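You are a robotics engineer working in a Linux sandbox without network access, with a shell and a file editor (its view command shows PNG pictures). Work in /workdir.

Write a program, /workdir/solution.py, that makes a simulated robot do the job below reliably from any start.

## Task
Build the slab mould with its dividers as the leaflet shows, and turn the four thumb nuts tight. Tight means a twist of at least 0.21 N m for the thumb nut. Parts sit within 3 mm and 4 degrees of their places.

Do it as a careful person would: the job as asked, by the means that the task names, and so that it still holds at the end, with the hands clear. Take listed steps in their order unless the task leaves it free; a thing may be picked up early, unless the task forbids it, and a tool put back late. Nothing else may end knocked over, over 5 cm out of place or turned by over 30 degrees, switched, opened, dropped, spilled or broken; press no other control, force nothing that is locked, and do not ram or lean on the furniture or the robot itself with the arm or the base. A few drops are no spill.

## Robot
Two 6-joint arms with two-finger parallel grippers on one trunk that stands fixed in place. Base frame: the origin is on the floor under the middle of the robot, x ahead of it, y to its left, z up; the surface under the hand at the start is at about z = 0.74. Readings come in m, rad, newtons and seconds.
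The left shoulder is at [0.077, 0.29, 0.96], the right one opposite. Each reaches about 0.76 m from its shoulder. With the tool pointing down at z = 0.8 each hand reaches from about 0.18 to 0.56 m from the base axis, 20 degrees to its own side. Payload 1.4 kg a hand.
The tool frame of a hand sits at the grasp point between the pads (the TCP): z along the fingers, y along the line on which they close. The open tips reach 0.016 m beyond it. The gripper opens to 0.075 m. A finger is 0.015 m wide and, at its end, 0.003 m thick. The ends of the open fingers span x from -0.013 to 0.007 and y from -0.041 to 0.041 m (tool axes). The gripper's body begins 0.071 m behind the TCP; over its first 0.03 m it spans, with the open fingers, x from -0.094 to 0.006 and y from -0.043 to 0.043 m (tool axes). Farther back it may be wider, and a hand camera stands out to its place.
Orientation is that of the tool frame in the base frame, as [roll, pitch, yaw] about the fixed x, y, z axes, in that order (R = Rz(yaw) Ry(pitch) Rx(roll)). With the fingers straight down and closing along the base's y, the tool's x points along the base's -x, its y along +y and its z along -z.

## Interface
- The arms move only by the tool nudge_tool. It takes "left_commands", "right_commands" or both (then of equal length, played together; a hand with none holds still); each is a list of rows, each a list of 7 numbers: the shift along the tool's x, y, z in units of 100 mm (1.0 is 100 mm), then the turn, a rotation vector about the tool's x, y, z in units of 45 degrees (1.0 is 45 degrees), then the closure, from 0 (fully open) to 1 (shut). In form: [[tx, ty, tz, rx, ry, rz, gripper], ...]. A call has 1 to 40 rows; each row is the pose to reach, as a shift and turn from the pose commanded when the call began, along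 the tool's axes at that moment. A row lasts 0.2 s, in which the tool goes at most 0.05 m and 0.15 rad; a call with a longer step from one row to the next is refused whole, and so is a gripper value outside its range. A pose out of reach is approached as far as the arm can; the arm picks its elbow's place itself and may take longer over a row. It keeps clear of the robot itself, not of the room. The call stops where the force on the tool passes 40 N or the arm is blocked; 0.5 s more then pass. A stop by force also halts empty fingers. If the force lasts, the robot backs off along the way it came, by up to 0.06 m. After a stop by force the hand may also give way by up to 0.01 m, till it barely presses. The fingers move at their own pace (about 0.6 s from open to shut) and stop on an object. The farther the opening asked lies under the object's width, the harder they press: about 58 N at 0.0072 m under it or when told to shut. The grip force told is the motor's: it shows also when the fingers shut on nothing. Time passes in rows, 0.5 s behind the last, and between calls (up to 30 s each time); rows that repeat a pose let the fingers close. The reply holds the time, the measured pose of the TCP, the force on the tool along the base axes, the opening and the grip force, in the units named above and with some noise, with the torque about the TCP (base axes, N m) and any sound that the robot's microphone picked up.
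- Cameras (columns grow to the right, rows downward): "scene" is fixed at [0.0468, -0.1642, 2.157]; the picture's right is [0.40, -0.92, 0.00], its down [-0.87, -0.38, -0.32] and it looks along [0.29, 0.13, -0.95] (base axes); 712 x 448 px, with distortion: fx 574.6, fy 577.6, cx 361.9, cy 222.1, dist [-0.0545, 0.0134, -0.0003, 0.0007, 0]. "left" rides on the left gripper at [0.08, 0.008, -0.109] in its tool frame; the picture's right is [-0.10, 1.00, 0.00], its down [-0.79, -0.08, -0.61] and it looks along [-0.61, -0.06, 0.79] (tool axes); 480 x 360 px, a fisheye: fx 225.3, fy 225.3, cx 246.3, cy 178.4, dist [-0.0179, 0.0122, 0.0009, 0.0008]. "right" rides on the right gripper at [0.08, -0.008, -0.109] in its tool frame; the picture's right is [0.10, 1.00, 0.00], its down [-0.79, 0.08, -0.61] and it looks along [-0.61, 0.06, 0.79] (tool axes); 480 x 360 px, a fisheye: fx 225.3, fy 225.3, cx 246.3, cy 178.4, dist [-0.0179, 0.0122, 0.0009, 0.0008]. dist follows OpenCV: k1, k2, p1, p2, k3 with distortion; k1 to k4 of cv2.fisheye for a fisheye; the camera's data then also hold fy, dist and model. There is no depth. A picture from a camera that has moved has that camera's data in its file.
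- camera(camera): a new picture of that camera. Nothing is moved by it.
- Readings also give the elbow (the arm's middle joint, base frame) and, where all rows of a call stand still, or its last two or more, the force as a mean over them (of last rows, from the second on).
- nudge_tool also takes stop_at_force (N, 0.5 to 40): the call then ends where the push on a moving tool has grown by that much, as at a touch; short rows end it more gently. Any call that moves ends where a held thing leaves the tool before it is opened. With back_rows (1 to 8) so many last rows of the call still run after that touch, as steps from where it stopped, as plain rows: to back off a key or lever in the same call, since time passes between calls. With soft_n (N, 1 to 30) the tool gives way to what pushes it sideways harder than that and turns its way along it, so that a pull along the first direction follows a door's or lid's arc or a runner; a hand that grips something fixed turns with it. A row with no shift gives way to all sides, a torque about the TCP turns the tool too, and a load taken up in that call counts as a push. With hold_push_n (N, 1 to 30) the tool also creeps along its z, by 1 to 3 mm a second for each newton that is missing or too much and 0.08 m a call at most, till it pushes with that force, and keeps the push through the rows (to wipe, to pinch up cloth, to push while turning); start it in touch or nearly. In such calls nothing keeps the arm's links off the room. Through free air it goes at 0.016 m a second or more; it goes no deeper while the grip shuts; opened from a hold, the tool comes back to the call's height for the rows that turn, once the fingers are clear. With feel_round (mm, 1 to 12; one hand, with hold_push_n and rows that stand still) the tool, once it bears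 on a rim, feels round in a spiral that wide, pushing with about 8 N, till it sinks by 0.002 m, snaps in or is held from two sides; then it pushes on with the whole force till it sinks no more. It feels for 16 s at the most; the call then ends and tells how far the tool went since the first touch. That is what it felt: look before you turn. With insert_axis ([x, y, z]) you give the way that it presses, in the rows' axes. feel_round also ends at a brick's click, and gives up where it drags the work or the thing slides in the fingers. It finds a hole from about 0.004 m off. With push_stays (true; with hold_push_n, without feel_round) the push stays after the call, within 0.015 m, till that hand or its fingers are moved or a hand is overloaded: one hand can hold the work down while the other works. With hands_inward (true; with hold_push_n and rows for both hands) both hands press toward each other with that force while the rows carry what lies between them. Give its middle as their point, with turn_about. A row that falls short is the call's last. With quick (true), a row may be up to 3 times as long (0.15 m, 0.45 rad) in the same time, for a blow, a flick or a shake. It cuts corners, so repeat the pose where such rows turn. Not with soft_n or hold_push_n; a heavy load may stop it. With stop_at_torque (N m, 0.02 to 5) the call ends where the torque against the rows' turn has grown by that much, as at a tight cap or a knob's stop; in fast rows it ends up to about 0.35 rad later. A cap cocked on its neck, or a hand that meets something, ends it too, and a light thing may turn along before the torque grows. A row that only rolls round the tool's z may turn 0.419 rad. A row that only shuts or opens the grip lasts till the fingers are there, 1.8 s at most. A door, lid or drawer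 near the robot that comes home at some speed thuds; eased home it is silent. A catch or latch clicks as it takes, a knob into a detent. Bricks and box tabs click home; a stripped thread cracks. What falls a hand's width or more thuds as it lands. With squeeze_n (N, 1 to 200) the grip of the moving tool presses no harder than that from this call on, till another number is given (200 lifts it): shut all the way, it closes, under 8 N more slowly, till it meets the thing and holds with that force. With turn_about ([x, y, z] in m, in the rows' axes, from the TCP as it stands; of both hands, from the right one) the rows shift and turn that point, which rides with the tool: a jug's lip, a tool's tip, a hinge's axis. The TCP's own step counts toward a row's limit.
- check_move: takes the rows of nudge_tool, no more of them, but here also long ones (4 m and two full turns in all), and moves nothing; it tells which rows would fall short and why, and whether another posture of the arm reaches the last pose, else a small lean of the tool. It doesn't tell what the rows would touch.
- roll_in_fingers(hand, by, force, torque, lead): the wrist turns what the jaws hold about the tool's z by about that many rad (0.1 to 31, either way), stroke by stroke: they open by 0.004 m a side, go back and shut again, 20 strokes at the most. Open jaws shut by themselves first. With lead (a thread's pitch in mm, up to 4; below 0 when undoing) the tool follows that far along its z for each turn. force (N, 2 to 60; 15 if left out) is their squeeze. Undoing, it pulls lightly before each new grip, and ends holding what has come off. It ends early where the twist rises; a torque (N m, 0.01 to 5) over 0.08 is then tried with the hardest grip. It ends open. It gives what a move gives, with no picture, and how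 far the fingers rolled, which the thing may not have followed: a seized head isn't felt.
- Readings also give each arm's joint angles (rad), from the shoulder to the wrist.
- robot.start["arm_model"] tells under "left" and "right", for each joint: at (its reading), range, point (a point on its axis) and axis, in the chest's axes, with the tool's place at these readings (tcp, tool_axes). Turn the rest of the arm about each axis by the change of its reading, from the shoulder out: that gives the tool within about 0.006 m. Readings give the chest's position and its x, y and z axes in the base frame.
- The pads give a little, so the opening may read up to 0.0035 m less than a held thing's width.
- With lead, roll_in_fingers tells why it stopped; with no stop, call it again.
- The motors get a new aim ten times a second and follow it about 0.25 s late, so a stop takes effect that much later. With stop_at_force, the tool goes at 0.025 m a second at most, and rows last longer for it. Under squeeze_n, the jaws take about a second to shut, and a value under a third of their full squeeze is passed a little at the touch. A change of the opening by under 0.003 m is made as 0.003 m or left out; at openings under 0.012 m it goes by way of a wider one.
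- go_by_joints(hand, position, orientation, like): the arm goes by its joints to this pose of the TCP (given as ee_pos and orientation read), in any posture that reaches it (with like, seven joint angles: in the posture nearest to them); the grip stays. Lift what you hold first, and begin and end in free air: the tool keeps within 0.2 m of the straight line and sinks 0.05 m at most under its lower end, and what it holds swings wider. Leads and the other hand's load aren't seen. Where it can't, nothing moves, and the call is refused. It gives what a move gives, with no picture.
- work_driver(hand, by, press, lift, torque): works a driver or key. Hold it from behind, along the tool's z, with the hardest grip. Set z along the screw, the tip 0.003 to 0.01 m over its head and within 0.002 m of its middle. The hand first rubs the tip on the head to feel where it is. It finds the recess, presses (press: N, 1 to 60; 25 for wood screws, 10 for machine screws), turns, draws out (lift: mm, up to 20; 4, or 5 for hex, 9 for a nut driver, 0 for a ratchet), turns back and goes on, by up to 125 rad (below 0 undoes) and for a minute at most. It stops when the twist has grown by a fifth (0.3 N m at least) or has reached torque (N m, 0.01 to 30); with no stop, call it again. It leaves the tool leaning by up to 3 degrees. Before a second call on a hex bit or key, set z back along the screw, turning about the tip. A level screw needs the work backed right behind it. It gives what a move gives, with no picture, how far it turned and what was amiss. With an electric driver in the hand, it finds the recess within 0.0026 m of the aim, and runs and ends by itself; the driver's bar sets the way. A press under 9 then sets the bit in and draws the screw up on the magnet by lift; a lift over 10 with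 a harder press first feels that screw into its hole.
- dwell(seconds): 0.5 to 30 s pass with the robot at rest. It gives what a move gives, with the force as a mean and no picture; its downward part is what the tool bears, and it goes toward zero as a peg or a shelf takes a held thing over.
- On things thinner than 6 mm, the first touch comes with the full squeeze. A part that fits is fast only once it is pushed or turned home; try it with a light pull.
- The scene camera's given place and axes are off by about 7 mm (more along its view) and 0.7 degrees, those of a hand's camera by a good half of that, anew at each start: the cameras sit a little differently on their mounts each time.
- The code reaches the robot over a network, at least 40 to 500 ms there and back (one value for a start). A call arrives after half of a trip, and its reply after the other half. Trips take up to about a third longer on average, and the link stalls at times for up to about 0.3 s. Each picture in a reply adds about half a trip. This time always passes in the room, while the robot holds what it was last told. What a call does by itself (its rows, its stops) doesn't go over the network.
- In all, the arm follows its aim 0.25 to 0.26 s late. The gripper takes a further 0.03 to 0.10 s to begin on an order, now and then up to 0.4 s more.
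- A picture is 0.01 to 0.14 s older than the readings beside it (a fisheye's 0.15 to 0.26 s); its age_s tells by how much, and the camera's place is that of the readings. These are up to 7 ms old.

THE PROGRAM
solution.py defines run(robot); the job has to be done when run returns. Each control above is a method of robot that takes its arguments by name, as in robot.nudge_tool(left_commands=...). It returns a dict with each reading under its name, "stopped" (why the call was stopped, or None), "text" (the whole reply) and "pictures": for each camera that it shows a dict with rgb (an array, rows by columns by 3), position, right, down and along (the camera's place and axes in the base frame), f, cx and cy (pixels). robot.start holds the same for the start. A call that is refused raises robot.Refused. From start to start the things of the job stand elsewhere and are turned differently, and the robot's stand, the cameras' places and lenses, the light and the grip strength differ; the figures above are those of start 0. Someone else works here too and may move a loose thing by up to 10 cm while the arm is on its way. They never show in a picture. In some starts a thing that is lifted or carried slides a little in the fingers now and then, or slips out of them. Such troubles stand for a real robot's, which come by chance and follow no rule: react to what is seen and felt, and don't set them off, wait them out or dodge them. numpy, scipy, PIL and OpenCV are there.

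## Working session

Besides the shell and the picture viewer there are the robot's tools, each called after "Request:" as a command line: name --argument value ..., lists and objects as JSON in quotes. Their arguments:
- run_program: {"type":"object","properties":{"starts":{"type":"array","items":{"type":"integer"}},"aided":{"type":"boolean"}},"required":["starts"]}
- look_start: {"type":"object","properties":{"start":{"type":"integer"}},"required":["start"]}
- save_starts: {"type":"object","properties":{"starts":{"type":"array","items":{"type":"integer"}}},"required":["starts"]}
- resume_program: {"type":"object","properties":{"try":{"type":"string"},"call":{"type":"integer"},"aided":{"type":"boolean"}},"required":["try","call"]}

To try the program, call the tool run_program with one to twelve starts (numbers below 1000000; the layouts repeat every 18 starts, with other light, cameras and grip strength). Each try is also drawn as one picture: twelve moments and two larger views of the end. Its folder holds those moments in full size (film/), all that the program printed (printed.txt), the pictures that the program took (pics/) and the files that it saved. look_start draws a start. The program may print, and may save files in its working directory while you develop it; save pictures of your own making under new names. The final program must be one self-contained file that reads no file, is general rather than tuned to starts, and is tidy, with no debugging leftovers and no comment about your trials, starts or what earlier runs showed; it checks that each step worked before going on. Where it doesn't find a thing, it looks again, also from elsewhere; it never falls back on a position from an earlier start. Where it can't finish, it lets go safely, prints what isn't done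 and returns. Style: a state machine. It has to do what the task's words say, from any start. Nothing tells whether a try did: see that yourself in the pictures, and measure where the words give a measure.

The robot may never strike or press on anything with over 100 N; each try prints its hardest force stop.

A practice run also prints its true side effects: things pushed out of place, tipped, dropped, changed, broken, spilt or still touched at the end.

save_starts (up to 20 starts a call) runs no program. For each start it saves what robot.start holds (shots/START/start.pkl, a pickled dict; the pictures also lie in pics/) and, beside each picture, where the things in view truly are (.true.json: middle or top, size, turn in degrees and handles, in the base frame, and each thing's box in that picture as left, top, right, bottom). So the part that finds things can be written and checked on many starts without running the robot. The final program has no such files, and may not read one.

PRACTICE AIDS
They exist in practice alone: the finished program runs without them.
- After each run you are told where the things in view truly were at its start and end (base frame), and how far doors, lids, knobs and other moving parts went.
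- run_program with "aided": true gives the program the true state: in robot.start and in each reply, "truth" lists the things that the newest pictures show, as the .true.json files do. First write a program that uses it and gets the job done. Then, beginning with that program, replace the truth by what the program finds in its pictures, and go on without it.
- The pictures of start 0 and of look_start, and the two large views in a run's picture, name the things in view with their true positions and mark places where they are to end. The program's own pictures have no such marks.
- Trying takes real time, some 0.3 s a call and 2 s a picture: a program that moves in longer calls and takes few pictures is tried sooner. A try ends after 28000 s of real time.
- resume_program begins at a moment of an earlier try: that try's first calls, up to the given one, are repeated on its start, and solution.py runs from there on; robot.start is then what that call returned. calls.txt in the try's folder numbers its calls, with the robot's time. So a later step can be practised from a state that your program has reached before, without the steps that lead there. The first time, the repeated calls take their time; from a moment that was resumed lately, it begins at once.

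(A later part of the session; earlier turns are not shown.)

```bash
cd /workdir; cat src/d_kin.py src/e_arm.py
```

```text
# ---------------------------------------------------------------- the arms' geometry

SIDES = {"left": 1, "right": -1}
SHOULDER, UPPER_ARM, FOREARM, WRIST_LINK = 0.02, 0.264, 0.2523, 0.074
WRIST_TO_TCP = np.array([0.044, 0, 0.1664])
LINKS = np.array([[0, 0, 0], [SHOULDER, 0, 0], [0, 0, UPPER_ARM], [0, 0, FOREARM], [0, 0, WRIST_LINK], [0, 0, 0]])
AXES = np.array([Z, Y, Y, Y, -X, Z])
# Swivel, shoulder, elbow (0 when straight), wrist pitch, wrist lean and roll.
JOINT_LOW = np.array([-2.0, -1.5, 0.16, -1.29, -1.53, -2.055])
JOINT_HIGH = np.array([2.0, 2.05, 2.8, 1.772, 1.53, 2.055])
WIDEST = 0.075


def forward(root, q):
    """The frames of the six joints and of the tool, for any number of postures."""
    frames = [root]
    for i in range(6):
        frames.append(frames[-1] @ frame(LINKS[i], q[..., i, None] * AXES[i]))
    return np.stack(frames[1:] + [frames[-1] @ frame(WRIST_TO_TCP)], -3)


def backward(root, T):
    """The posture for each tool pose; beyond reach the elbow angle goes below zero."""
    T = inv(root) @ T
    R = T[..., :3, :3]
    wrist = T[..., :3, 3] - R @ WRIST_TO_TCP
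    swivel = np.arctan2(wrist[..., 1], wrist[..., 0])
    c, s = np.cos(swivel)[..., None], np.sin(swivel)[..., None]
    out, side, up = c * R[..., 0, :] + s * R[..., 1, :], c * R[..., 1, :] - s * R[..., 0, :], R[..., 2, :]
    pitch = np.arctan2(out[..., 2], -up[..., 2])
    u = np.hypot(wrist[..., 0], wrist[..., 1]) - SHOULDER - WRIST_LINK * np.sin(pitch)
    v = wrist[..., 2] + WRIST_LINK * np.cos(pitch)
    cosine = (u * u + v * v - UPPER_ARM ** 2 - FOREARM ** 2) / (2 * UPPER_ARM * FOREARM)
    bend = np.arccos(np.clip(cosine, -1, 1))
    shoulder = np.arctan2(u, v) - np.arctan2(FOREARM * np.sin(bend), UPPER_ARM + FOREARM * np.cos(bend))
    ahead = -np.cos(pitch)[..., None] * out - np.sin(pitch)[..., None] * up
    return np.stack([swivel, shoulder, bend - np.sqrt(2 * np.maximum(cosine - 1, 0)), np.pi - pitch - shoulder - bend,
                     np.arcsin(np.clip(side[..., 2], -1, 1)), np.arctan2(-ahead[..., 1], ahead[..., 0])], -1)


def leeway(q):
    """How far a posture is from the nearest joint limit; a centimetre of spare reach counts as 0.1 rad."""
    spare = np.minimum(q - JOINT_LOW, JOINT_HIGH - q)
    spare[..., 2] = np.minimum(0.645 * (q[..., 2] * np.abs(q[..., 2]) - JOINT_LOW[2] ** 2), JOINT_HIGH[2] - q[..., 2])
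    return spare.min(-1)


def gravity_load(q):
    """Roughly the torque that the arm's own weight puts on each joint."""
    upper, fore, wrist = np.moveaxis(np.sin(np.cumsum(q[..., 1:4], -1)), -1, 0)
    lean = -0.67 * np.sin(q[..., 4]) * np.cos(q[..., 1:4].sum(-1))
    pitch = wrist * (0.94 + 0.67 * np.cos(q[..., 4]))
    return np.stack([0 * upper, 9.6 * upper + 5.4 * fore + pitch, 5.4 * fore + pitch, pitch, lean, 0 * upper], -1)


# A finger from its tip upward: height along the tool, far edge, thickness. Its near edge is straight.
FINGER = np.array([(16, -5.5, 2.2), (11, -9.3, 2.4), (5.8, -13, 3.2), (-2.6, -20.8, 4.7), (-13.5, -30.3, 6.6),
                   (-24, -39.5, 10.7), (-34.4, -48.5, 15), (-44, -57, 19), (-54, -66, 22.8), (-70, -80, 22.8)])
FINGER_POINTS = np.array([(x, y, z) for z, far, thick in FINGER for y in (0, thick)
                          for x in np.linspace(far, min(8.3, 18 - 0.8 * z), 3 + int(-far / 9))]) * MM
# The rest of the arm as boxes, with the frame that carries each.
LIMBS = [(6, Shape("gripper", boxes=[(-94, 8, -46, 46, -101, -71)])),
         (6, Shape("wrist", boxes=[(-80, -8, -36, 36, -200, -101)])),
         (6, Shape("camera", boxes=[(64, 106, -26, 26, -138, -97)])),
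         (6, Shape("stalk", boxes=[(-8, 70, -10, 10, -135, -108)])),
         (3, Shape("wrist link", boxes=[(-45, 45, -45, 45, -40, 110)])),
         (2, Shape("forearm", boxes=[(-75, 35, -40, 40, -40, 250)])),
         (1, Shape("upper arm", boxes=[(-40, 40, -45, 45, 0, 264)]))]
LIMB_POINTS = [shape.filling(0.02 if link == 6 else 0.05) for link, shape in LIMBS]
FINGERS = Shape("fingers", boxes=[(-14, 9, -9, 9, 0, 16), (-35, 9, -14, 14, -20, 0), (-80, 9, -30, 30, -71, -20)])


def make_finger(side):
    """The edges of a finger that the hand's own camera sees."""
    shape = Shape("finger", "black")
    outer = np.array([(8.02, 2.18, 10.93), (8.22, 6.46, -13.47), (8.66, 22.8, -54.12)]) * [1, side, 1]
    inner = np.array([(-5.44, 0, 15.63), (-13.03, -0.29, 5.79), (-20.79, 0.03, -2.63), (-48.47, 1.81, -34.41)]) * [1, side, 1]
    for p, q in zip(outer, outer[1:]):
        shape.edge(p, q, X, (-0.8, side, 0.6), 2.0)
    for p, q in zip(inner, inner[1:]):
        shape.edge(p, q, (0.1, -side, 0), (-1, 0, 0.6), 2.0)
    return shape


FINGER_EDGES = {side: make_finger(side) for side in (-1, 1)}


def finger_points(width, side):
    return (FINGER_POINTS + Y * width / 2) * [1, side, 1]
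# ---------------------------------------------------------------- the robot among the things

# An arm's errors: its root, its joints' zeros, their sag per N m, its tool, and what changes with posture.
SLACK = sigma(0.8, 0.2)
ARM_DOUBT = np.concatenate([sigma(4, 0.6), np.full(6, 2.5 * DEG), np.array([0, 0.3, 0.3, 1, 1, 0]) * DEG,
                            sigma(2.5, 0.7), SLACK])
FURNITURE = [Node(frame(), shape=Shape("furniture", boxes=[box])) for box in (
    (-500, 1500, -1500, 1500, 0, TABLE / MM), (-300, 160, -420, 420, 0, 890), (-300, 70, -70, 70, 0, 1500))]


def read_pose(reply, hand):
    return frame(reply[hand + "_ee_pos"], Rotation.from_euler("xyz", reply[hand + "_orientation"]).as_rotvec())


class Arm(Node):
    """As a node, an arm is the true pose of its tool. Postures are joint angles as the motors read them."""

    def __init__(self, hand, reply):
        super().__init__(frame())
        self.hand, self.side = hand, SIDES[hand]
        self.root = frame((0.06, 0.3 * self.side, 0.96))
        self.errors = np.zeros((5, 6))
        self.aim = read_pose(reply, hand)
        self.mount = inv(self.aim) @ Picture(reply["pictures"][hand]).given
        self.camera = Node(self.mount, self)
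        self.lens = Picture(reply["pictures"][hand])
        self.white, self.opening, self.held, self.span = None, WIDEST, None, 0.0
        self.width = reply[hand + "_gripper_width"]
        self.stand(self.aim)

    def stand(self, read):
        self.q = backward(self.root, read)
        self.T = self.frames(self.q)[6]

    def frames(self, q, errors=None):
        root, zero, sag, tool, slack = self.errors if errors is None else errors
        frames = forward(self.root @ untwist(root), q + zero + sag * gravity_load(q))
        frames[..., 6, :, :] = frames[..., 6, :, :] @ untwist(tool) @ untwist(slack)
        return frames

    def posture(self, T):
        root, zero, sag, tool, slack = self.errors
        q = backward(self.root @ untwist(root), T @ inv(untwist(tool) @ untwist(slack))) - zero
        return q - sag * gravity_load(q - sag * gravity_load(q - sag * gravity_load(q)))

    def aimed(self):
        """The posture that the arm was last told to take."""
        return backward(self.root, self.aim)

    def lag(self):
        """From where the tool is to where it was told to be."""
        return self.frames(self.aimed())[6, :3, 3] - self.T[:3, 3]

    def has_lost(self):
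        return self.held is not None and self.width < self.span / 2

    def cloud(self, postures):
        return np.vstack([apply(limb.T, limb.shape.filling(0.04)) for q in postures for limb in self.standing(q)])

    def standing(self, q):
        """The arm's limbs and load as they would be at a posture."""
        frames = self.frames(q)
        load = [Node(frames[6] @ self.held.T, shape=self.held.shape)] if self.held else []
        return [Node(frames[link], shape=shape) for link, shape in LIMBS + [(6, FINGERS)]] + load

    def sensitivity(self):
        tools = np.array([self.frames(self.q, self.errors + step)[6] for step in np.eye(30).reshape(30, 5, 6) * 1e-6])
        return twist(inv(self.frames(self.q)[6]) @ tools).T / 1e-6

    def correct(self, change, fitted=None):
        self.errors = self.errors + change.reshape(5, 6)
        if fitted is not None:
            self.errors[4] = twist(untwist(self.errors[4]) @ inv(self.frames(self.q)[6]) @ fitted)
        self.T = self.frames(self.q)[6]

    def pieces(self, for_own_camera):
        """Convex clouds of points that cover what of the arm may get into a picture."""
        fingers = [finger_points(self.width, side) for side in (-1, 1)]
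        pieces = [apply(self.T, points[half]) for points in fingers
                  for half in (points[:, 2] > -0.014, points[:, 2] < -0.013)]
        frames, limbs = self.frames(self.q), list(zip(LIMBS, LIMB_POINTS))
        return pieces + [apply(frames[link], points) for (link, _), points in (limbs[:1] if for_own_camera else limbs)]


def gaps(points, bodies, far=0.06):
    """The distance from each point to the nearest of the bodies."""
    flat = points.reshape(-1, 3)
    gap = np.full(len(flat), far)
    for body in bodies:
        shape, local = body.shape, apply(inv(body.world()), flat)
        near = np.flatnonzero(np.all((local > shape.low - far) & (local < shape.high + far), 1))
        gap[near] = np.minimum(gap[near], box_gap(local[near, None], shape.boxes[:, 0], shape.boxes[:, 1]).min(1))
    return gap.reshape(points.shape[:-1])


class Station:
    """Moves the arms, takes pictures and keeps track of where everything is."""

    def __init__(self, robot):
        self.robot, self.reply, self.belief = robot, robot.start, Belief()
        self.arms = [Arm(hand, robot.start) for hand in SIDES]
        self.things, self.obstacles, self.missing = [], list(FURNITURE), []
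        self.scene = Node(Picture(robot.start["pictures"]["scene"]).given)
        self.belief.loosen(self.scene, sigma((8, 8, 15), 0.8))
        for arm in self.arms:
            self.belief.loosen(arm, ARM_DOUBT)
            self.belief.loosen(arm.camera, sigma(3.5, 0.4))

    def other(self, arm):
        return self.arms[arm is self.arms[0]]

    def family(self, thing):
        return [node for node in self.things if thing in node.chain()]

    # ------------------------------------------------------------ moving

    def take(self, reply):
        self.reply = reply
        for arm in self.arms:
            read = read_pose(reply, arm.hand)
            keep = np.exp(-norm(backward(arm.root, read) - arm.q) / 0.7)
            noise = np.r_[np.zeros(24), SLACK * np.sqrt(1 - keep ** 2)]
            self.belief.loosen(arm, noise, np.r_[np.ones(24), np.full(6, keep)])
            arm.errors[4] *= keep
            arm.stand(read)
            arm.width = reply[arm.hand + "_gripper_width"]

    def send(self, aims, **options):
        """Plays one row for each of the arms' aims; returns why it was cut short, if it was."""
        rows = {}
        for arm, poses in aims.items():
            steps = twist(inv(arm.aim) @ poses) * np.repeat([10, 4 / np.pi], 3)
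            rows[arm.hand + "_commands"] = [step + [1 - arm.opening / WIDEST] for step in steps.tolist()]
        reply = self.robot.nudge_tool(**rows, **options)
        self.take(reply)
        cut = reply["stopped"] or ("out of reach" in reply["text"] and "out of reach")
        for arm, poses in aims.items():
            arm.aim = read_pose(reply, arm.hand) if cut else poses[-1]
        for arm in self.arms:
            if arm.has_lost():
                raise Trouble(f"the {arm.held.shape.name} has slipped out of the {arm.hand} hand")
        return cut

    def follow(self, paths, stride=0.045, turn=0.135, rest=1, **options):
        """Takes each arm through its postures, at most a stride and a turn in each row."""
        paths = {arm: np.vstack([arm.aimed(), q]) for arm, q in paths.items()}
        effort = 1e-9
        for arm, q in paths.items():
            poses = forward(arm.root, q)[:, 6]
            steps = twist(inv(poses[:-1]) @ poses[1:])
            effort = np.maximum(effort, np.maximum(norm(steps[:, :3]) / stride, norm(steps[:, 3:]) / turn))
        effort = np.r_[0, np.cumsum(effort)]
        pace = np.r_[0.5, np.ones(int(effort[-1])), 0.5] if effort[-1] > 1 else np.ones(1)
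        stops = np.cumsum(np.r_[pace, np.zeros(rest)]) * effort[-1] / pace.sum()
        aims = {arm: forward(arm.root, np.stack([np.interp(stops, effort, joint) for joint in q.T], 1))[:, 6]
                for arm, q in paths.items()}
        for first in range(0, len(stops), 40):
            cut = self.send({arm: poses[first:first + 40] for arm, poses in aims.items()}, **options)
            if cut and any(name.startswith("stop_at") for name in options):
                return cut
            if cut:
                raise Trouble(f"a move was cut short: {cut}")
        return None

    def line(self, arm, *poses):
        """Aims that take the tool along straight lines, with allowance for how far it trails them."""
        corners = [arm.T, *poses]
        q = arm.posture(np.concatenate([between(A, B, np.linspace(0.1, 1, 10)) for A, B in zip(corners, poses)]))
        if leeway(q[-1]) < -0.05:
            raise Trouble("a pose is out of reach")
        return np.clip(q + arm.aimed() - arm.q, JOINT_LOW, JOINT_HIGH)

    def straight(self, arm, *poses, stride=0.025, **options):
        return self.follow({arm: self.line(arm, *poses)}, stride, **options)

    def settle(self, arm, T, tolerance=0.7 * MM, tries=3):
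        """Moves on until the tool and its load are this near the pose."""
        points = apply(arm.held.T, arm.held.shape.filling(1)) if arm.held else 0.03 * np.eye(3)
        for _ in range(tries):
            miss = apply(arm.T, points) - apply(T, points)
            note("    miss", (miss.mean(0) / MM).round(1), (np.abs(miss).max(0) / MM).round(1), ((arm.aimed() - arm.q) * 1e3).round())  #dbg
            if norm(miss * [1, 1, 0.5]).max() < tolerance:
                return
            self.straight(arm, T, rest=0)

    def grip(self, arms, opening, squeeze=200):
        for arm in arms:
            arm.opening = opening
        self.send({arm: arm.aim[None] for arm in arms}, squeeze_n=squeeze)

    def relax(self, arms):
        """Takes the strain out of arms that have pushed or pulled."""
        self.follow({arm: arm.q[None] for arm in arms}, rest=0)

    def room(self, arm, q, opening, ignore=(), laden=True, shy=True):
        """For each posture, how much room the arm and its load have beyond a safe margin."""
        frames = arm.frames(q)
        near = np.vstack([finger_points(opening, side) for side in (-1, 1)])
        margin = np.interp(-near[:, 2], (0, 0.07), (0.0005, 0.004))
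        if arm.held and laden:
            near = np.vstack([near, apply(arm.held.T, arm.held.shape.filling(0.012))])
        points = np.concatenate([apply(frames[..., 6, :, :], near)] + [
            apply(frames[..., link, :, :], cloud) for (link, _), cloud in zip(LIMBS, LIMB_POINTS)], -2)
        margin = np.r_[margin, np.zeros(len(near) - len(margin)), np.full(points.shape[-2] - len(near), 0.006)]
        bodies = [body for body in self.things + self.obstacles if body is not arm.held and body not in ignore]
        room = (gaps(points, bodies) - margin).min(-1)
        other = self.other(arm)
        return np.minimum(room, gaps(points, other.standing(other.q)).min(-1) - 0.022) if shy else room

    def route(self, arm, start, goal):
        """Postures from start to goal, with the arm raised on the way as far as it takes."""
        share = np.linspace(0, 1, 25)[:, None]
        line = start + (goal - start) * share ** 2 * (3 - 2 * share)
        hump = np.sin(np.pi * share) ** 0.8
        opening, best = max(arm.width, arm.opening), (-1, None)
        for rise, fold in ((0, 0), (0.12, 0), (0.25, 0.15), (0.4, 0.3), (0.7, 0.8)):
            q = line + hump * [0, -rise, fold, 0.7 * (rise - fold), 0, 0]
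            q[1:-1] = np.clip(q[1:-1], JOINT_LOW, JOINT_HIGH - 0.01)
            room = self.room(arm, q, opening)
            least = np.minimum(np.minimum(room[0] + 0.1 * share[:, 0], room[-1] + 0.1 * share[::-1, 0]), 0.015)
            spare = np.min(room - least) if room[-1] > -0.003 else -1
            if spare > -0.001:
                return q
            if np.all(room > np.minimum(least, 0.006) - 0.001) and spare > best[0]:
                best = (spare, q)
        return best[1]

    def home(self, arm):
        return arm.posture(planar(0.32, 0.33 * arm.side, 0.99, 0) @ DOWN)

    def make_way(self, arm, *poses):
        """Sends the other arm home if this one would come near it at any of the tool poses."""
        other = self.other(arm)
        if gaps(arm.cloud(arm.posture(np.array(poses))), other.standing(other.q)).min() < 0.055:
            self.travel(other, self.home(other))

    def rise(self, arm, height):
        """Goes straight up, as far as the arm reaches."""
        poses = raised(arm.T, np.linspace(0, height, 8))
        self.straight(arm, poses[np.sum(np.cumprod(leeway(arm.posture(poses[1:])) > -0.03))])

    def travel(self, arm, goal):
        """Goes through free air; the other arm makes way if it has to."""
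        if norm(goal - arm.aimed()) < 0.005:
            return
        path, other = self.route(arm, arm.aimed(), goal), self.other(arm)
        if path is None:
            away = self.route(other, other.aimed(), self.home(other))
            if away is not None:
                self.follow({other: away})
                path = self.route(arm, arm.aimed(), goal)
        if path is None:
            legs = [self.route(arm, arm.aimed(), self.home(arm)), self.route(arm, self.home(arm), goal)]
            if any(leg is None for leg in legs):
                raise Trouble(f"the {arm.hand} arm has no free way")
            path = np.vstack(legs)
        self.follow({arm: path})

    # ------------------------------------------------------------ looking

    def gauge_camera(self, arm, picture):
        """Finds how the camera sits on the gripper from where it sees the fingers."""
        view = View(picture, arm.camera)
        fingers = [Node(slide(Y, side * arm.width / 2), arm, FINGER_EDGES[side]) for side in (-1, 1)]
        fit = self.belief.fit([(view, finger) for finger in fingers], [], reaches=(16, 12, 8, 5, 3, 2.5))
        note("fingers", arm.hand, round(fit.support(*fingers), 2), (twist(inv(arm.mount) @ fit.after[-1]) / sigma(1, 1)).round(2))  #dbg
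        if fit.support(*fingers) > 0.5:
            self.belief.absorb(fit)

    def photograph(self, arm=None, gauge=False):
        """A view from the arm's camera, or from the scene camera."""
        name = arm.hand if arm else "scene"
        picture = Picture(self.robot.camera(camera=name)["pictures"][name], arm.white if arm else None)
        if arm:
            arm.stand(picture.given @ inv(arm.mount))
            arm.white = picture.white if arm.white is None else arm.white
        if gauge:
            self.gauge_camera(arm, picture)
        pieces = [piece for each in self.arms for piece in each.pieces(each is arm)]
        return View(picture, arm.camera if arm else self.scene, pieces)

    def presence(self, thing, views):
        """How far the views show the thing's colour where it should be, from 0 to 1; 1 if they show too little."""
        points, likes = apply(thing.world(), thing.shape.core), []
        for view in views:
            pixels = view.pixels(points)
            seen = first_hit(view.camera.world()[:3, 3], points, self.things)[1] == self.things.index(thing)
            likes += list(sample(view.picture.looks(thing.shape.colour), pixels[seen & view.clear(pixels)]))
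        return np.mean(likes) if len(likes) > len(points) / 3 else 1.0

    def observe(self, views, within=0.45, skip=(), **options):
        """Updates all that the views show and returns it; things that are not where they were are noted as missing."""
        pairs = [(view, thing) for view in views for thing in self.things if thing.shape not in RACK_LOADS
                 and thing not in skip and norm(thing.world()[:3, 3] - view.camera.world()[:3, 3]) < within
                 and view.clear(view.pixels(apply(thing.world(), thing.shape.points[::7]))).any()]
        while pairs:
            fit = self.belief.fit(pairs, self.things, **options)
            note("fit", round(fit.surprise, 1), " ".join(f"{t.shape.name[:5]}:{fit.support(t):.2f}/{n}" for t, n in fit.expected.items() if n and (fit.support(t) < 0.8 or t.parent in self.arms)))  #dbg
            show(views, fit)  #dbg
            poor = [thing for thing, count in fit.expected.items() if count >= 12 and fit.support(thing) < 0.4]
            if not poor:
                self.belief.absorb(fit)
                seen = [thing for thing, count in fit.found.items() if count >= 6]
                self.missing = [thing for thing in self.missing if thing not in seen]
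                return seen
            note("  poor", [(t.shape.name, round(float(self.presence(t, views)), 2)) for t in poor])  #dbg
            self.missing += [thing for thing in poor if thing not in self.missing and self.presence(thing, views) < 0.45]
            pairs = [pair for pair in pairs if pair[1] not in poor]
        return []

    def look(self, *arms, **options):
        return self.observe([self.photograph(arm) for arm in arms], **options)
```

```bash
cd /workdir; cat src/f_find.py src/g_plan.py
```

```text
# ---------------------------------------------------------------- finding things

CELL = 0.002
WORK_AREA = (0.16, 0.93, -0.62, 0.56)
CLUTTER_HEIGHT = 70
UNKNOWN_PLACE = sigma((15, 15, 0.05), (0.03, 0.03, 4))
LYING_DOUBT = sigma((1.5, 1.5, 0), (0, 0, 0.6))
IN_RACK = sigma((1.5, 0.7, 0.1), (1.5, 0.05, 0.6))


def around(thing, reach):
    x, y = thing.world()[:2, 3]
    return x - reach, x + reach, y - reach, y + reach


class Plan:
    """The table from above, as a grid."""

    def __init__(self, x0, x1, y0, y1, cell=CELL):
        self.xs, self.ys = np.arange(x0, x1, cell), np.arange(y0, y1, cell)

    def points(self, height):
        return np.stack(np.broadcast_arrays(self.xs[:, None], self.ys, TABLE + height), -1)

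    def gather(self, views, image_of, heights):
        """The mean over the views of the least value along each cell's upright, and where any view sees it."""
        total = weight = 0
        for view in views:
            pixels = [view.pixels(self.points(height)) for height in heights]
            sharp = view.picture.f[0] / norm(self.points(0) - view.camera.world()[:3, 3])
            seen = np.all([view.clear(p) for p in pixels], 0) * sharp ** 2
            total = total + seen * np.min([sample(image_of(view.picture), p) for p in pixels], 0)
            weight = weight + seen
        return (total / np.maximum(weight, 1)).astype(np.float32), weight > 0


def stencil(outlines, yaw):
    """Rewards a colour within the outlines and punishes it just round them."""
    half = int(max(norm(outline).max() for outline in outlines) / CELL) + 8
    inside, hull = np.zeros((2, 2 * half + 1, 2 * half + 1), np.uint8)
    corners = [np.round((apply(spin(Z, yaw), outline)[:, 1::-1] / CELL + half) * 8).astype(np.int32) for outline in outlines]
    for points in corners:
        cv2.fillConvexPoly(inside, cv2.convexHull(points), 1, shift=3)
    cv2.fillConvexPoly(hull, cv2.convexHull(np.vstack(corners)), 1, shift=3)
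    away = cv2.distanceTransform(1 - hull, cv2.DIST_L2, 3)
    ring = (away > 1.5) & (away < 6)
    return (inside / inside.sum() - ring / ring.sum()).astype(np.float32)


def likely_places(members, views, area, yaws=None, level=0.0, count=6):
    """Poses at which a rigid group of (shape, pose) best explains the colours in the views."""
    plan, layers = Plan(*area), []
    for colour in {shape.colour for shape, _ in members}:
        outlines = [apply(T, shape.points) for shape, T in members if shape.colour == colour]
        low, high = np.vstack(outlines)[:, 2].min() + level, np.vstack(outlines)[:, 2].max() + level
        like, seen = plan.gather(views, lambda picture: picture.looks(colour), (0.8 * low + 0.2 * high, 0.1 * low + 0.9 * high))
        layers.append((np.where(seen, like, 0.2 if yaws is None else 0.5).astype(np.float32), outlines))
    if yaws is None:
        yaws = [0.0] if members[0][0] is NUT else np.arange(0, 180 * len(layers), 4) * DEG
    scores = np.array([sum(cv2.filter2D(like, -1, stencil(outlines, yaw), borderType=cv2.BORDER_CONSTANT)
                           for like, outlines in layers) for yaw in yaws]) / len(layers)
    best, places = scores.max(0), []
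    while len(places) < count and best.max() > 0.2:
        i, j = np.unravel_index(best.argmax(), best.shape)
        places.append(planar(plan.xs[i], plan.ys[j], TABLE + level, yaws[scores[:, i, j].argmax()]))
        note("  candidate", members[0][0].name, places[-1][:2, 3].round(3), round(yaw_of(places[-1]) / DEG), best.max().round(2))  #dbg
        best[norm(plan.points(0)[..., :2] - places[-1][:2, 3]) < 0.024] = 0
    return places


class Finder(Station):
    """Finds the things of the job."""

    def __init__(self, robot):
        super().__init__(robot)
        self.base, self.patch, self.first_places = None, None, {}
        self.random = np.random.default_rng(0)

    def kept(self, view):
        """The view, made to last when the arm moves on."""
        view.camera = self.belief.pin(view.camera)
        return view

    def members(self, thing):
        return [node for node in self.family(thing) if node.shape not in RACK_LOADS] or [thing]

    def overlaps(self, thing):
        family = self.family(thing)
        points = np.vstack([apply(node.world(), node.shape.filling(0.008)) for node in self.members(thing)])
        return gaps(points, [node for node in self.things if node not in family]).min() < -0.003

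    def locate(self, thing, views, area=WORK_AREA):
        """Searches the views for a thing that stands on the table, with all that it carries."""
        members, before = self.members(thing), thing.T
        pairs = [(view, node) for view in views for node in members]
        group = [(node.shape, inv(thing.world()) @ node.world()) for node in members]
        for place in likely_places(group, views, area):
            fits = []
            for thing.T in [place, place @ spin(Z, np.pi)][:1 + (len(members) > 1 or thing.shape is END_WALL)]:
                self.belief.loosen(thing, UNKNOWN_PLACE, keep=0)
                if not self.overlaps(thing):
                    fits.append(self.belief.fit(pairs, self.things, reaches=(8, 5, 3, 2.5)))
            if fits:
                fit = max(fits, key=lambda each: sum(each.details.values()))
                note("  locate", thing.shape.name, round(fit.support(*members), 2), [sum(f.details.values()) for f in fits])  #dbg
                if fit.support(*members) > 0.45:
                    self.belief.absorb(fit)
                    return True
        thing.T = before
        return False

    def add(self, shape):
        """A new thing, as yet nowhere, with its load if it is a rack."""
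        thing = Node(frame(), shape=shape)
        self.things.append(thing)
        for part, y in RACK_LOADS.get(shape, ()):
            self.things.append(Node(frame((0, y * MM, 6 * MM)), thing, part))
            self.belief.loosen(self.things[-1], IN_RACK, keep=0)
        return thing

    def find_base(self, views):
        """Finds the base, and by it the true places of the cameras."""
        places = likely_places([(BASE, frame())], views, WORK_AREA)
        if not places:
            raise Trouble("the base is not in sight")
        base = self.add(BASE)
        base.T = places[0]
        self.belief.loosen(base, sigma((30, 30, 0.05), (0.05, 0.05, 5)), keep=0)
        used = []
        for view in sorted(views, key=lambda view: -view.clear(view.pixels(apply(base.T, BASE.points))).mean()):
            yaws = yaw_of(base.T) + np.arange(-8, 9, 2) * DEG
            for place in likely_places([(BASE, frame())], [view], around(base, 0.24), yaws, count=2):
                fit = self.belief.fit([(view, base)], [base], reaches=(16, 12, 8, 5, 3, 2.5), guess={base: place})
                note("  base", round(fit.support(base), 2), fit.expected[base], round(fit.surprise, 1))  #dbg
                if fit.support(base) > 0.55 and fit.surprise < 6:
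                    self.belief.absorb(fit)
                    used.append(view)
                    break
        return base, used

    def take_stock(self, views):
        """Finds all things of the job in views whose cameras are as yet only roughly known."""
        self.things, doubt = [], self.belief.covariance.copy()
        self.base, views = self.find_base(views)
        for shape in (LONG_RACK, SHORT_RACK, END_WALL, END_WALL, BAR, BAR, NUT, NUT, NUT, NUT):
            if not self.locate(self.add(shape), views):
                raise Trouble(f"a {shape.name} is not in sight")
        self.belief.covariance[:len(doubt), :len(doubt)] = doubt
        for thing in self.things:
            self.belief.loosen(thing, IN_RACK if thing.parent else UNKNOWN_PLACE, keep=0)
        self.observe(views, within=3, reaches=(5, 4, 3, 3, 2.5, 2.5))
        for thing in self.things:
            self.belief.loosen(thing, sigma(0, 0) if thing.parent else LYING_DOUBT)
        self.first_places = {thing: thing.world() for thing in self.things}
        self.map_table(views)

    def map_table(self, views):
        """Notes the patch of table that the kit covers, the leaflet behind the bars and whatever else stands about."""
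        corners = np.vstack([apply(thing.world(), thing.shape.filling(1)) for thing in self.things])[:, :2]
        self.patch = corners.min(0), corners.max(0)
        x, y = max((thing.T[0, 3], thing.T[1, 3]) for thing in self.things if thing.shape is BAR)
        leaflet = Node(frame((x + 0.028, y, TABLE), (0, 12 * DEG, 0)), shape=Shape("leaflet", boxes=[(0, 99, -225, 225, 0, 330)]))
        self.obstacles = FURNITURE + [leaflet]
        cell = 0.006
        plan = Plan(self.patch[0][0], x + 0.05, self.patch[0][1] - 0.2, self.patch[1][1] + 0.2, cell)
        points, votes, count = plan.points(0.012).reshape(-1, 3), 0, 0
        for view in views:
            pixels = view.pixels(points)
            seen = view.clear(pixels) & (first_hit(view.camera.world()[:3, 3], points, self.things)[0] > 1.1)
            votes, count = votes + seen * sample(view.picture.looks("any"), pixels), count + seen
        strange = (votes > np.maximum(0.7 * count, 1.2)) & (gaps(points, self.things) > 0.02)
        number, labels = cv2.connectedComponents(strange.reshape(len(plan.xs), -1).astype(np.uint8))
        for label in range(1, number):
            spot = points[labels.ravel() == label, :2] / MM
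            if len(spot) > 3:
                (x, y), (a, b), angle = cv2.minAreaRect(spot.astype(np.float32))
                shape = Shape("clutter", boxes=[(-a / 2 - 5, a / 2 + 5, -b / 2 - 5, b / 2 + 5, 0, CLUTTER_HEIGHT)])
                self.obstacles.append(Node(planar(x * MM, y * MM, TABLE, angle * DEG), shape=shape))
# ---------------------------------------------------------------- choosing grasps, places and viewpoints

LIFT = 0.042
LEEWAY = 0.04
# How high over its seat a part meets the rest of the mould, and how high it is brought in.
ENTRY = {END_WALL: 0.073, SIDE_WALL: 0.045, LONG_DIVIDER: 0.045, SHORT_DIVIDER: 0.045, BAR: 0.028, NUT: 0.016}
HOVER = {shape: 0.082 if shape is SIDE_WALL else height + 0.016 for shape, height in ENTRY.items()}

# Tool poses in the thing's frame: as the open hand reaches for it, and once the pads have squared it up.
Grasp = collections.namedtuple("Grasp", "cost arm thing reach hold opening place")


def thickness(shape):
    return 0.028 if shape is NUT else shape.high[1] - shape.low[1]


def turns(shape):
    """The turns about the upright that leave a part the same."""
    return spin(Z, np.arange(0, 360, {NUT: 20, END_WALL: 360}.get(shape, 180)) * DEG)


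@functools.cache
def grasps(shape):
    """Ways to take a thing: how awkward each is, its reach, its hold and the opening that it needs."""
    is_round = shape in (NUT, STUD)
    yaw, along, tilt, lean = grid(np.arange(0, 360, 20 if is_round else 180) * DEG,
                                  [0.0] if is_round else np.linspace(-1, 1, 21) * (shape.high[0] - 0.014),
                                  np.arange(-25, 51, 5) * DEG, np.arange(-40, 41, 8) * DEG if shape is END_WALL else [0.0])
    tips = {NUT: 4, BAR: 2.5, STUD: 66}.get(shape, 22) * MM
    height = tips + 0.016 * np.cos(tilt) + 0.0055 * np.abs(np.sin(tilt))
    hold = planar(0, 0, height, yaw) @ slide(X, along - 0.006 * np.sin(tilt)) @ spin(Y, -tilt) @ DOWN
    reach = slide(Z, tips + 0.011) @ spin(X, lean) @ slide(Z, -tips - 0.011) @ hold
    awkward = (along / 0.04) ** 2 + ((tilt - 5 * DEG) / (30 * DEG)) ** 2 + np.abs(lean) / (6 * DEG)
    return awkward, reach, hold, thickness(shape) + 0.022 + 0.025 * np.abs(np.sin(lean))


@contextlib.contextmanager
def supposing(node, T):
    before, node.T = node.T, T
    try:
        yield
    finally:
        node.T = before


class Planner(Finder):
    """Chooses how to hold things, where to put them and from where to look at them."""

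    def loose(self, shape):
        """The parts of a kind that are not on the base, the nearest first."""
        parts = [thing for thing in self.things if thing.shape is shape and thing.parent is not self.base]
        return sorted(parts, key=lambda thing: thing.world()[0, 3])

    def empty_seats(self, shape):
        placed = [thing.T[:3, 3] for thing in self.things if thing.shape is shape and thing.parent is self.base]
        return [seat for seat in SEATS[shape] if all(norm((seat[:3, 3] - at)[:2]) > 0.01 for at in placed)]

    def ease(self, arm, poses, lift=LIFT):
        """The leeway at tool poses and above them."""
        return np.minimum(leeway(arm.posture(poses)), leeway(arm.posture(raised(poses, lift))))

    def fits(self, arm, pose, opening, ignore, lift=LIFT):
        """Whether the hand can come down to the pose."""
        q = arm.posture(raised(pose, np.linspace(0, lift, 3)))
        return self.room(arm, q, opening, ignore, laden=False, shy=False).min() > 0

    def clearance(self, thing, poses, ignore=()):
        """How far the thing, with what it carries, would stand from all else at each of the poses."""
        family = self.family(thing)
        points = np.vstack([apply(inv(thing.world()) @ node.world(), node.shape.filling(0.015)) for node in family])
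        others = [body for body in self.things + self.obstacles[1:] if body not in family and body not in ignore]
        return gaps(apply(poses, points), others).min(-1)

    # ------------------------------------------------------------ grasps

    def choose_grasp(self, thing, places, lift=LIFT, arms=None, extra=0.0):
        """The handiest grasp that takes the thing to one of the places, or None; each place may cost extra."""
        awkward, reach, hold, opening = grasps(thing.shape)
        ignore, options = [thing, self.base] if thing.shape is STUD else [thing], []
        for arm in arms or self.arms:
            start = self.ease(arm, thing.world() @ reach)
            some = np.flatnonzero(start > LEEWAY)
            some = some[np.argsort(awkward[some])[:max(40000 // len(places), 200)]]
            if len(some):
                ease = np.minimum(start[some], self.ease(arm, places[:, None] @ hold[some], lift))
                cost = awkward[some] + 0.15 / np.clip(ease, LEEWAY, 0.8) + np.reshape(extra, (-1, 1))
                cost[ease < LEEWAY] = np.inf
                options += [(cost[p, g], arm, some[g], p) for g in range(len(some))
                            for p in np.argsort(cost[:, g])[:8] if cost[p, g] < np.inf]
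        free, tried = {}, 0
        for cost, arm, g, p in sorted(options, key=lambda option: option[0]):
            if (arm, g) not in free:
                free[arm, g], tried = self.fits(arm, thing.world() @ reach[g], opening[g], ignore), tried + 1
            if free[arm, g]:
                tried += 1
                if self.fits(arm, places[p] @ hold[g], thickness(thing.shape) + 0.012, ignore, lift):
                    return Grasp(cost, arm, thing, reach[g], hold[g], opening[g], places[p])
            if tried > 250:
                break
        return None

    def seat_poses(self, shape):
        return np.concatenate([self.base.world() @ seat @ turns(shape) for seat in self.empty_seats(shape)])

    def grasp_for_seat(self, thing):
        return self.choose_grasp(thing, self.seat_poses(thing.shape), HOVER[thing.shape])

    def choose_place(self, arm, places, lift=LIFT):
        """The handiest of the places for the part that the arm holds, or None."""
        tools = places @ inv(arm.held.T)
        ease = self.ease(arm, tools, lift)
        return next((places[i] for i in np.argsort(-ease)[:40]
                     if ease[i] > 0 and self.fits(arm, tools[i], arm.span + 0.008, [], lift)), None)

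    def spots(self, thing, margin):
        """Poses at which the thing could stand free on the table, or on the base's plate."""
        low, high = self.patch
        x, y, yaw = self.random.uniform((*low, -np.pi), (*high, np.pi), (4000, 3)).T
        poses = planar(x, y, TABLE, yaw)
        feet = apply(poses, thing.shape.filling(1))
        on_table = np.all((feet[..., :2] > low) & (feet[..., :2] < high), (1, 2))
        on_plate = np.all(np.abs(apply(inv(self.base.world()), feet)[..., :2]) < BASE.high[:2], (1, 2))
        poses[:, 2, 3] += on_plate * PLATE * MM
        poses, on_plate = poses[on_table], on_plate[on_table]
        return poses[self.clearance(thing, raised(poses, on_plate * 1.1 * margin)) > margin]

    def grasp_for_regrasp(self, thing):
        """A grasp that sets the thing down where it can be taken afresh for a seat."""
        awkward, _, hold, _ = grasps(thing.shape)
        hold, spots = hold[awkward < 0.5], self.spots(thing, 0.02)
        seats = self.seat_poses(thing.shape)
        ease = np.max([np.minimum(self.ease(arm, spots[:, None] @ hold),
                                  self.ease(arm, seats[:, None] @ hold, HOVER[thing.shape]).max(0)).max(1) for arm in self.arms], 0)
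        spots = spots[ease > 0.12][:100]
        while len(spots):
            grasp = self.choose_grasp(thing, spots, extra=2 * norm(spots[:, :3, 3] - thing.world()[:3, 3]))
            if grasp is None:
                break
            with supposing(thing, grasp.place):
                onward = self.grasp_for_seat(thing)
            if onward and onward.cost < 3:
                return grasp
            spots = spots[norm(twist(inv(grasp.place) @ spots) * [20, 20, 20, 1, 1, 1]) > 0.7]
        return None

    # ------------------------------------------------------------ bringing things within reach

    def base_goal(self):
        """Where the base has to stand for both arms to reach all of the mould, or None if it stands well."""
        def strain(poses):
            studs = apply(poses, np.pad(STUDS, ((0, 0), (0, 1))) * MM)
            far = np.array([norm((studs - arm.root[:3, 3])[..., :2]) for arm in self.arms])
            return np.maximum(far.min(0).max(-1), 0.47) + 0.25 * np.maximum(far.max((0, -1)), 0.62)

        T = self.base.world()
        x, y, turn = grid(np.arange(-0.16, 0.001, 0.005), np.arange(-0.08, 0.081, 0.01), np.linspace(0, 1, 3))
        goals = planar(T[0, 3] + x, T[1, 3] + y, TABLE, yaw_of(T) - turn * wrap(yaw_of(T) - np.pi / 2, np.pi))
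        goals = goals[apply(goals, BASE.filling(1))[..., 0].min(1) > self.patch[0][0] - 0.018]
        cost = strain(goals) + 0.1 * norm(goals[:, :3, 3] - T[:3, 3])
        for i in np.argsort(cost):
            if cost[i] > strain(T) - 0.012:
                break
            if self.way_is_free(self.base, goals[i]):
                return goals[i]
        return None

    def way_is_free(self, thing, goal):
        """Whether the thing can slide to the goal without meeting anything but nuts."""
        room = self.clearance(thing, between(thing.world(), goal, np.linspace(0, 1, 7)), self.loose(NUT))
        return room.min() > min(room[0] - 0.002, 0.012) and room[-1] > 0.014

    def rack_goal(self, rack):
        """A place near by at which all of the rack's load is within reach, or None if it stands well."""
        def ease(poses):
            least = []
            for part in self.members(rack):
                awkward, reach, _, _ = grasps(part.shape)
                tools = (poses @ part.T)[:, None] @ reach[awkward < 3][::3]
                least.append(np.max([self.ease(arm, tools).max(1) for arm in self.arms], 0))
            return np.min(least, 0)

        T = rack.world()
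        if all(self.grasp_for_seat(part) for part in self.members(rack)) and ease(T[None])[0] > 0.08:
            return None
        x, y, turn = grid(np.arange(-0.036, 0.001, 0.009), np.arange(-0.02, 0.021, 0.01), np.arange(-20, 21, 4) * DEG)
        goals = planar(T[0, 3] + x, T[1, 3] + y, TABLE, yaw_of(T) + turn)
        near = norm(goals[:, :2, 3] - self.first_places[rack][:2, 3]) < 0.037
        near &= np.abs(wrap(yaw_of(goals) - yaw_of(self.first_places[rack]))) < 21 * DEG
        goals, effort = goals[near], (np.hypot(x, y) + 0.1 * np.abs(turn))[near]
        gain = np.minimum(ease(goals), 0.2) - effort
        for i in np.argsort(-gain):
            if gain[i] > min(ease(T[None])[0], 0.2) and self.way_is_free(rack, goals[i]):
                return goals[i]
        return None

    def nuts_in_way(self, thing, goal):
        way = [Node(T @ inv(thing.world()) @ node.world(), shape=node.shape)
               for T in between(thing.world(), goal, np.linspace(0, 1, 6)) for node in self.family(thing)]
        return [nut for nut in self.loose(NUT) if gaps(nut.world()[:3, 3], way) < 0.026], way

    def grasp_for_parking(self, nut, way):
        spots = self.spots(nut, 0.022)
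        spots = spots[(gaps(spots[:, :3, 3], way) > 0.04) & (spots[:, 2, 3] < TABLE + MM)]
        spots = spots[np.max([self.ease(arm, raised(spots, 0.02) @ DOWN) for arm in self.arms], 0) > 0.2][:150]
        return self.choose_grasp(nut, spots, extra=2 * norm(spots[:, :3, 3] - nut.world()[:3, 3])) if len(spots) else None

    def choose_hook(self, bar):
        """(arm, tool poses, the bar's new pose) to swing one end of a far bar nearer with a fingertip behind it."""
        T, options = bar.world(), []
        T = T if T[0, 1] > 0 else T @ spin(Z, np.pi)
        for end, angle in itertools.product((-1, 1), np.arange(8, 45, 6) * DEG):
            pivot = T @ slide(X, -0.11 * end)
            swing = pivot @ spin(Z, np.linspace(0, -end * angle, 5)) @ inv(pivot)
            if self.clearance(bar, swing[2:] @ T).min() > 0.003:
                with supposing(bar, swing[-1] @ T):
                    grasp = self.grasp_for_seat(bar)
                options.append(((grasp.cost if grasp else 20 - 15 * angle) + 5 * angle, end, swing))
        along, aside, pitch, roll = grid(np.arange(0.05, 0.101, 0.0125), np.arange(-40, 41, 10) * DEG,
                                         np.arange(15, 56, 5) * DEG, np.arange(-105, 106, 15) * DEG)
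        awkward = (aside / 0.5) ** 2 + (pitch / 0.7) ** 2 + ((aside - roll) % np.pi - np.pi / 2) ** 2 + ((along - 0.08) / 0.03) ** 2
        for _, end, swing in sorted(options, key=lambda option: option[0]):
            tools = (T @ planar(end * along, 0.015, 0.0055, np.pi / 2 + aside) @ spin(Y, -pitch) @ DOWN
                     @ spin(Z, roll) @ slide(Z, -0.016))
            for arm in self.arms:
                ease = np.minimum(self.ease(arm, tools, 0.03), self.ease(arm, swing[-1] @ tools, 0.03))
                some = np.flatnonzero(ease > LEEWAY)
                for i in some[np.argsort(awkward[some] + 0.1 / np.minimum(ease[some], 0.4))[:60]]:
                    if self.room(arm, arm.posture(swing @ tools[i]), 0, [bar], shy=False).min() > -0.0005:
                        return arm, inv(bar.world()) @ swing @ tools[i], swing[-1] @ bar.world()
        return None

    def choose_strokes(self, nut):
        """An arm and tool poses round the nut, in the base's frame, in the order of a stroke that tightens it."""
        yaws, best = np.arange(144) * -5 * DEG, (0, None, None)
        for arm, tilt in itertools.product(self.arms, np.arange(0, 41, 8) * DEG):
            height = (NUT_SEAT + 5) * MM + 0.016 * np.cos(tilt) + 0.0055 * np.sin(tilt)
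            poses = planar(nut.T[0, 3], nut.T[1, 3], height, yaws) @ slide(X, -0.007 * np.sin(tilt)) @ spin(Y, -tilt) @ DOWN
            tools = self.base.world() @ poses
            good = self.ease(arm, tools, 0.004) > 0.06
            good[good] = self.room(arm, arm.posture(tools[good]), 0.042, [nut], laden=False, shy=False) > 0
            for usable, run in itertools.groupby(range(len(yaws)), good.__getitem__):
                run = list(run)
                worth = usable * len(run) * (1 - tilt)
                if worth > best[0] and len(run) > 6:
                    best = (worth, arm, poses[run])
        if best[1] is None:
            raise Trouble("no hand can turn the thumb nut")
        return best[1:]

    # ------------------------------------------------------------ viewpoints

    def viewpoint(self, arm, points, busy=(), facing=None, nearest=0.15):
        """A posture from which the camera sees the points, clear of the other arm at its busy postures."""
        other = self.other(arm)
        round_about, steep, far, right, up, roll = self.random.uniform(
            (-np.pi, 0.2, nearest, -0.5, 0.1, -np.pi), (np.pi, 1.15, nearest + 0.3, 0.5, 0.55, np.pi), (8000, 6)).T
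        cameras = (frame(points.mean(0)) @ spin(Z, round_about) @ spin(Y, steep) @ slide(Z, far) @ DOWN
                   @ spin(Z, roll) @ spin(Y, right) @ spin(X, -up))
        q = np.vstack([arm.aimed(), arm.posture(cameras @ inv(arm.camera.T))])
        q = q[(leeway(q) > 0.1) | (np.arange(len(q)) == 0)]
        cameras = arm.frames(q)[:, 6] @ arm.camera.T
        pixels = arm.lens.project(apply(inv(cameras), points))
        across, down = np.moveaxis(pixels - arm.lens.centre, -1, 0)
        sight = points - cameras[:, None, :3, 3]
        worth = arm.lens.inside(pixels, 22) * (np.abs(across) > 45 + 1.2 * down) / np.maximum(norm(sight), nearest)
        if facing is not None:
            worth = worth * (0.4 + np.minimum(np.abs(unit(sight) @ facing), 0.6))
        worth = worth * (0.8 + 0.2 * np.exp(-3 * norm(q - arm.aimed())))[:, None] * np.exp(-0.08 * norm(q - arm.aimed()))[:, None]
        limbs = [limb for posture in (busy if len(busy) else [other.q]) for limb in other.standing(posture)]
        bodies = [thing for thing in self.things if thing is not other.held] + limbs
        best = (0, None)
        for i in np.argsort(-worth.sum(1))[:500]:
            if worth[i].sum() <= best[0]:
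                break
            if gaps(arm.cloud([q[i]]), limbs).min() > 0.035:
                score = worth[i] @ (first_hit(cameras[i, :3, 3], points, bodies)[0] > 0.96)
                if score > best[0] and self.room(arm, q[i], arm.opening, shy=False) > 0.012:
                    best = (score, q[i])
        if best[1] is None:
            raise Trouble("there is no place to look from")
        note("viewpoint", arm.hand, round(best[0] / len(points), 2), best[1].round(2))  #dbg
        return best[1]
```

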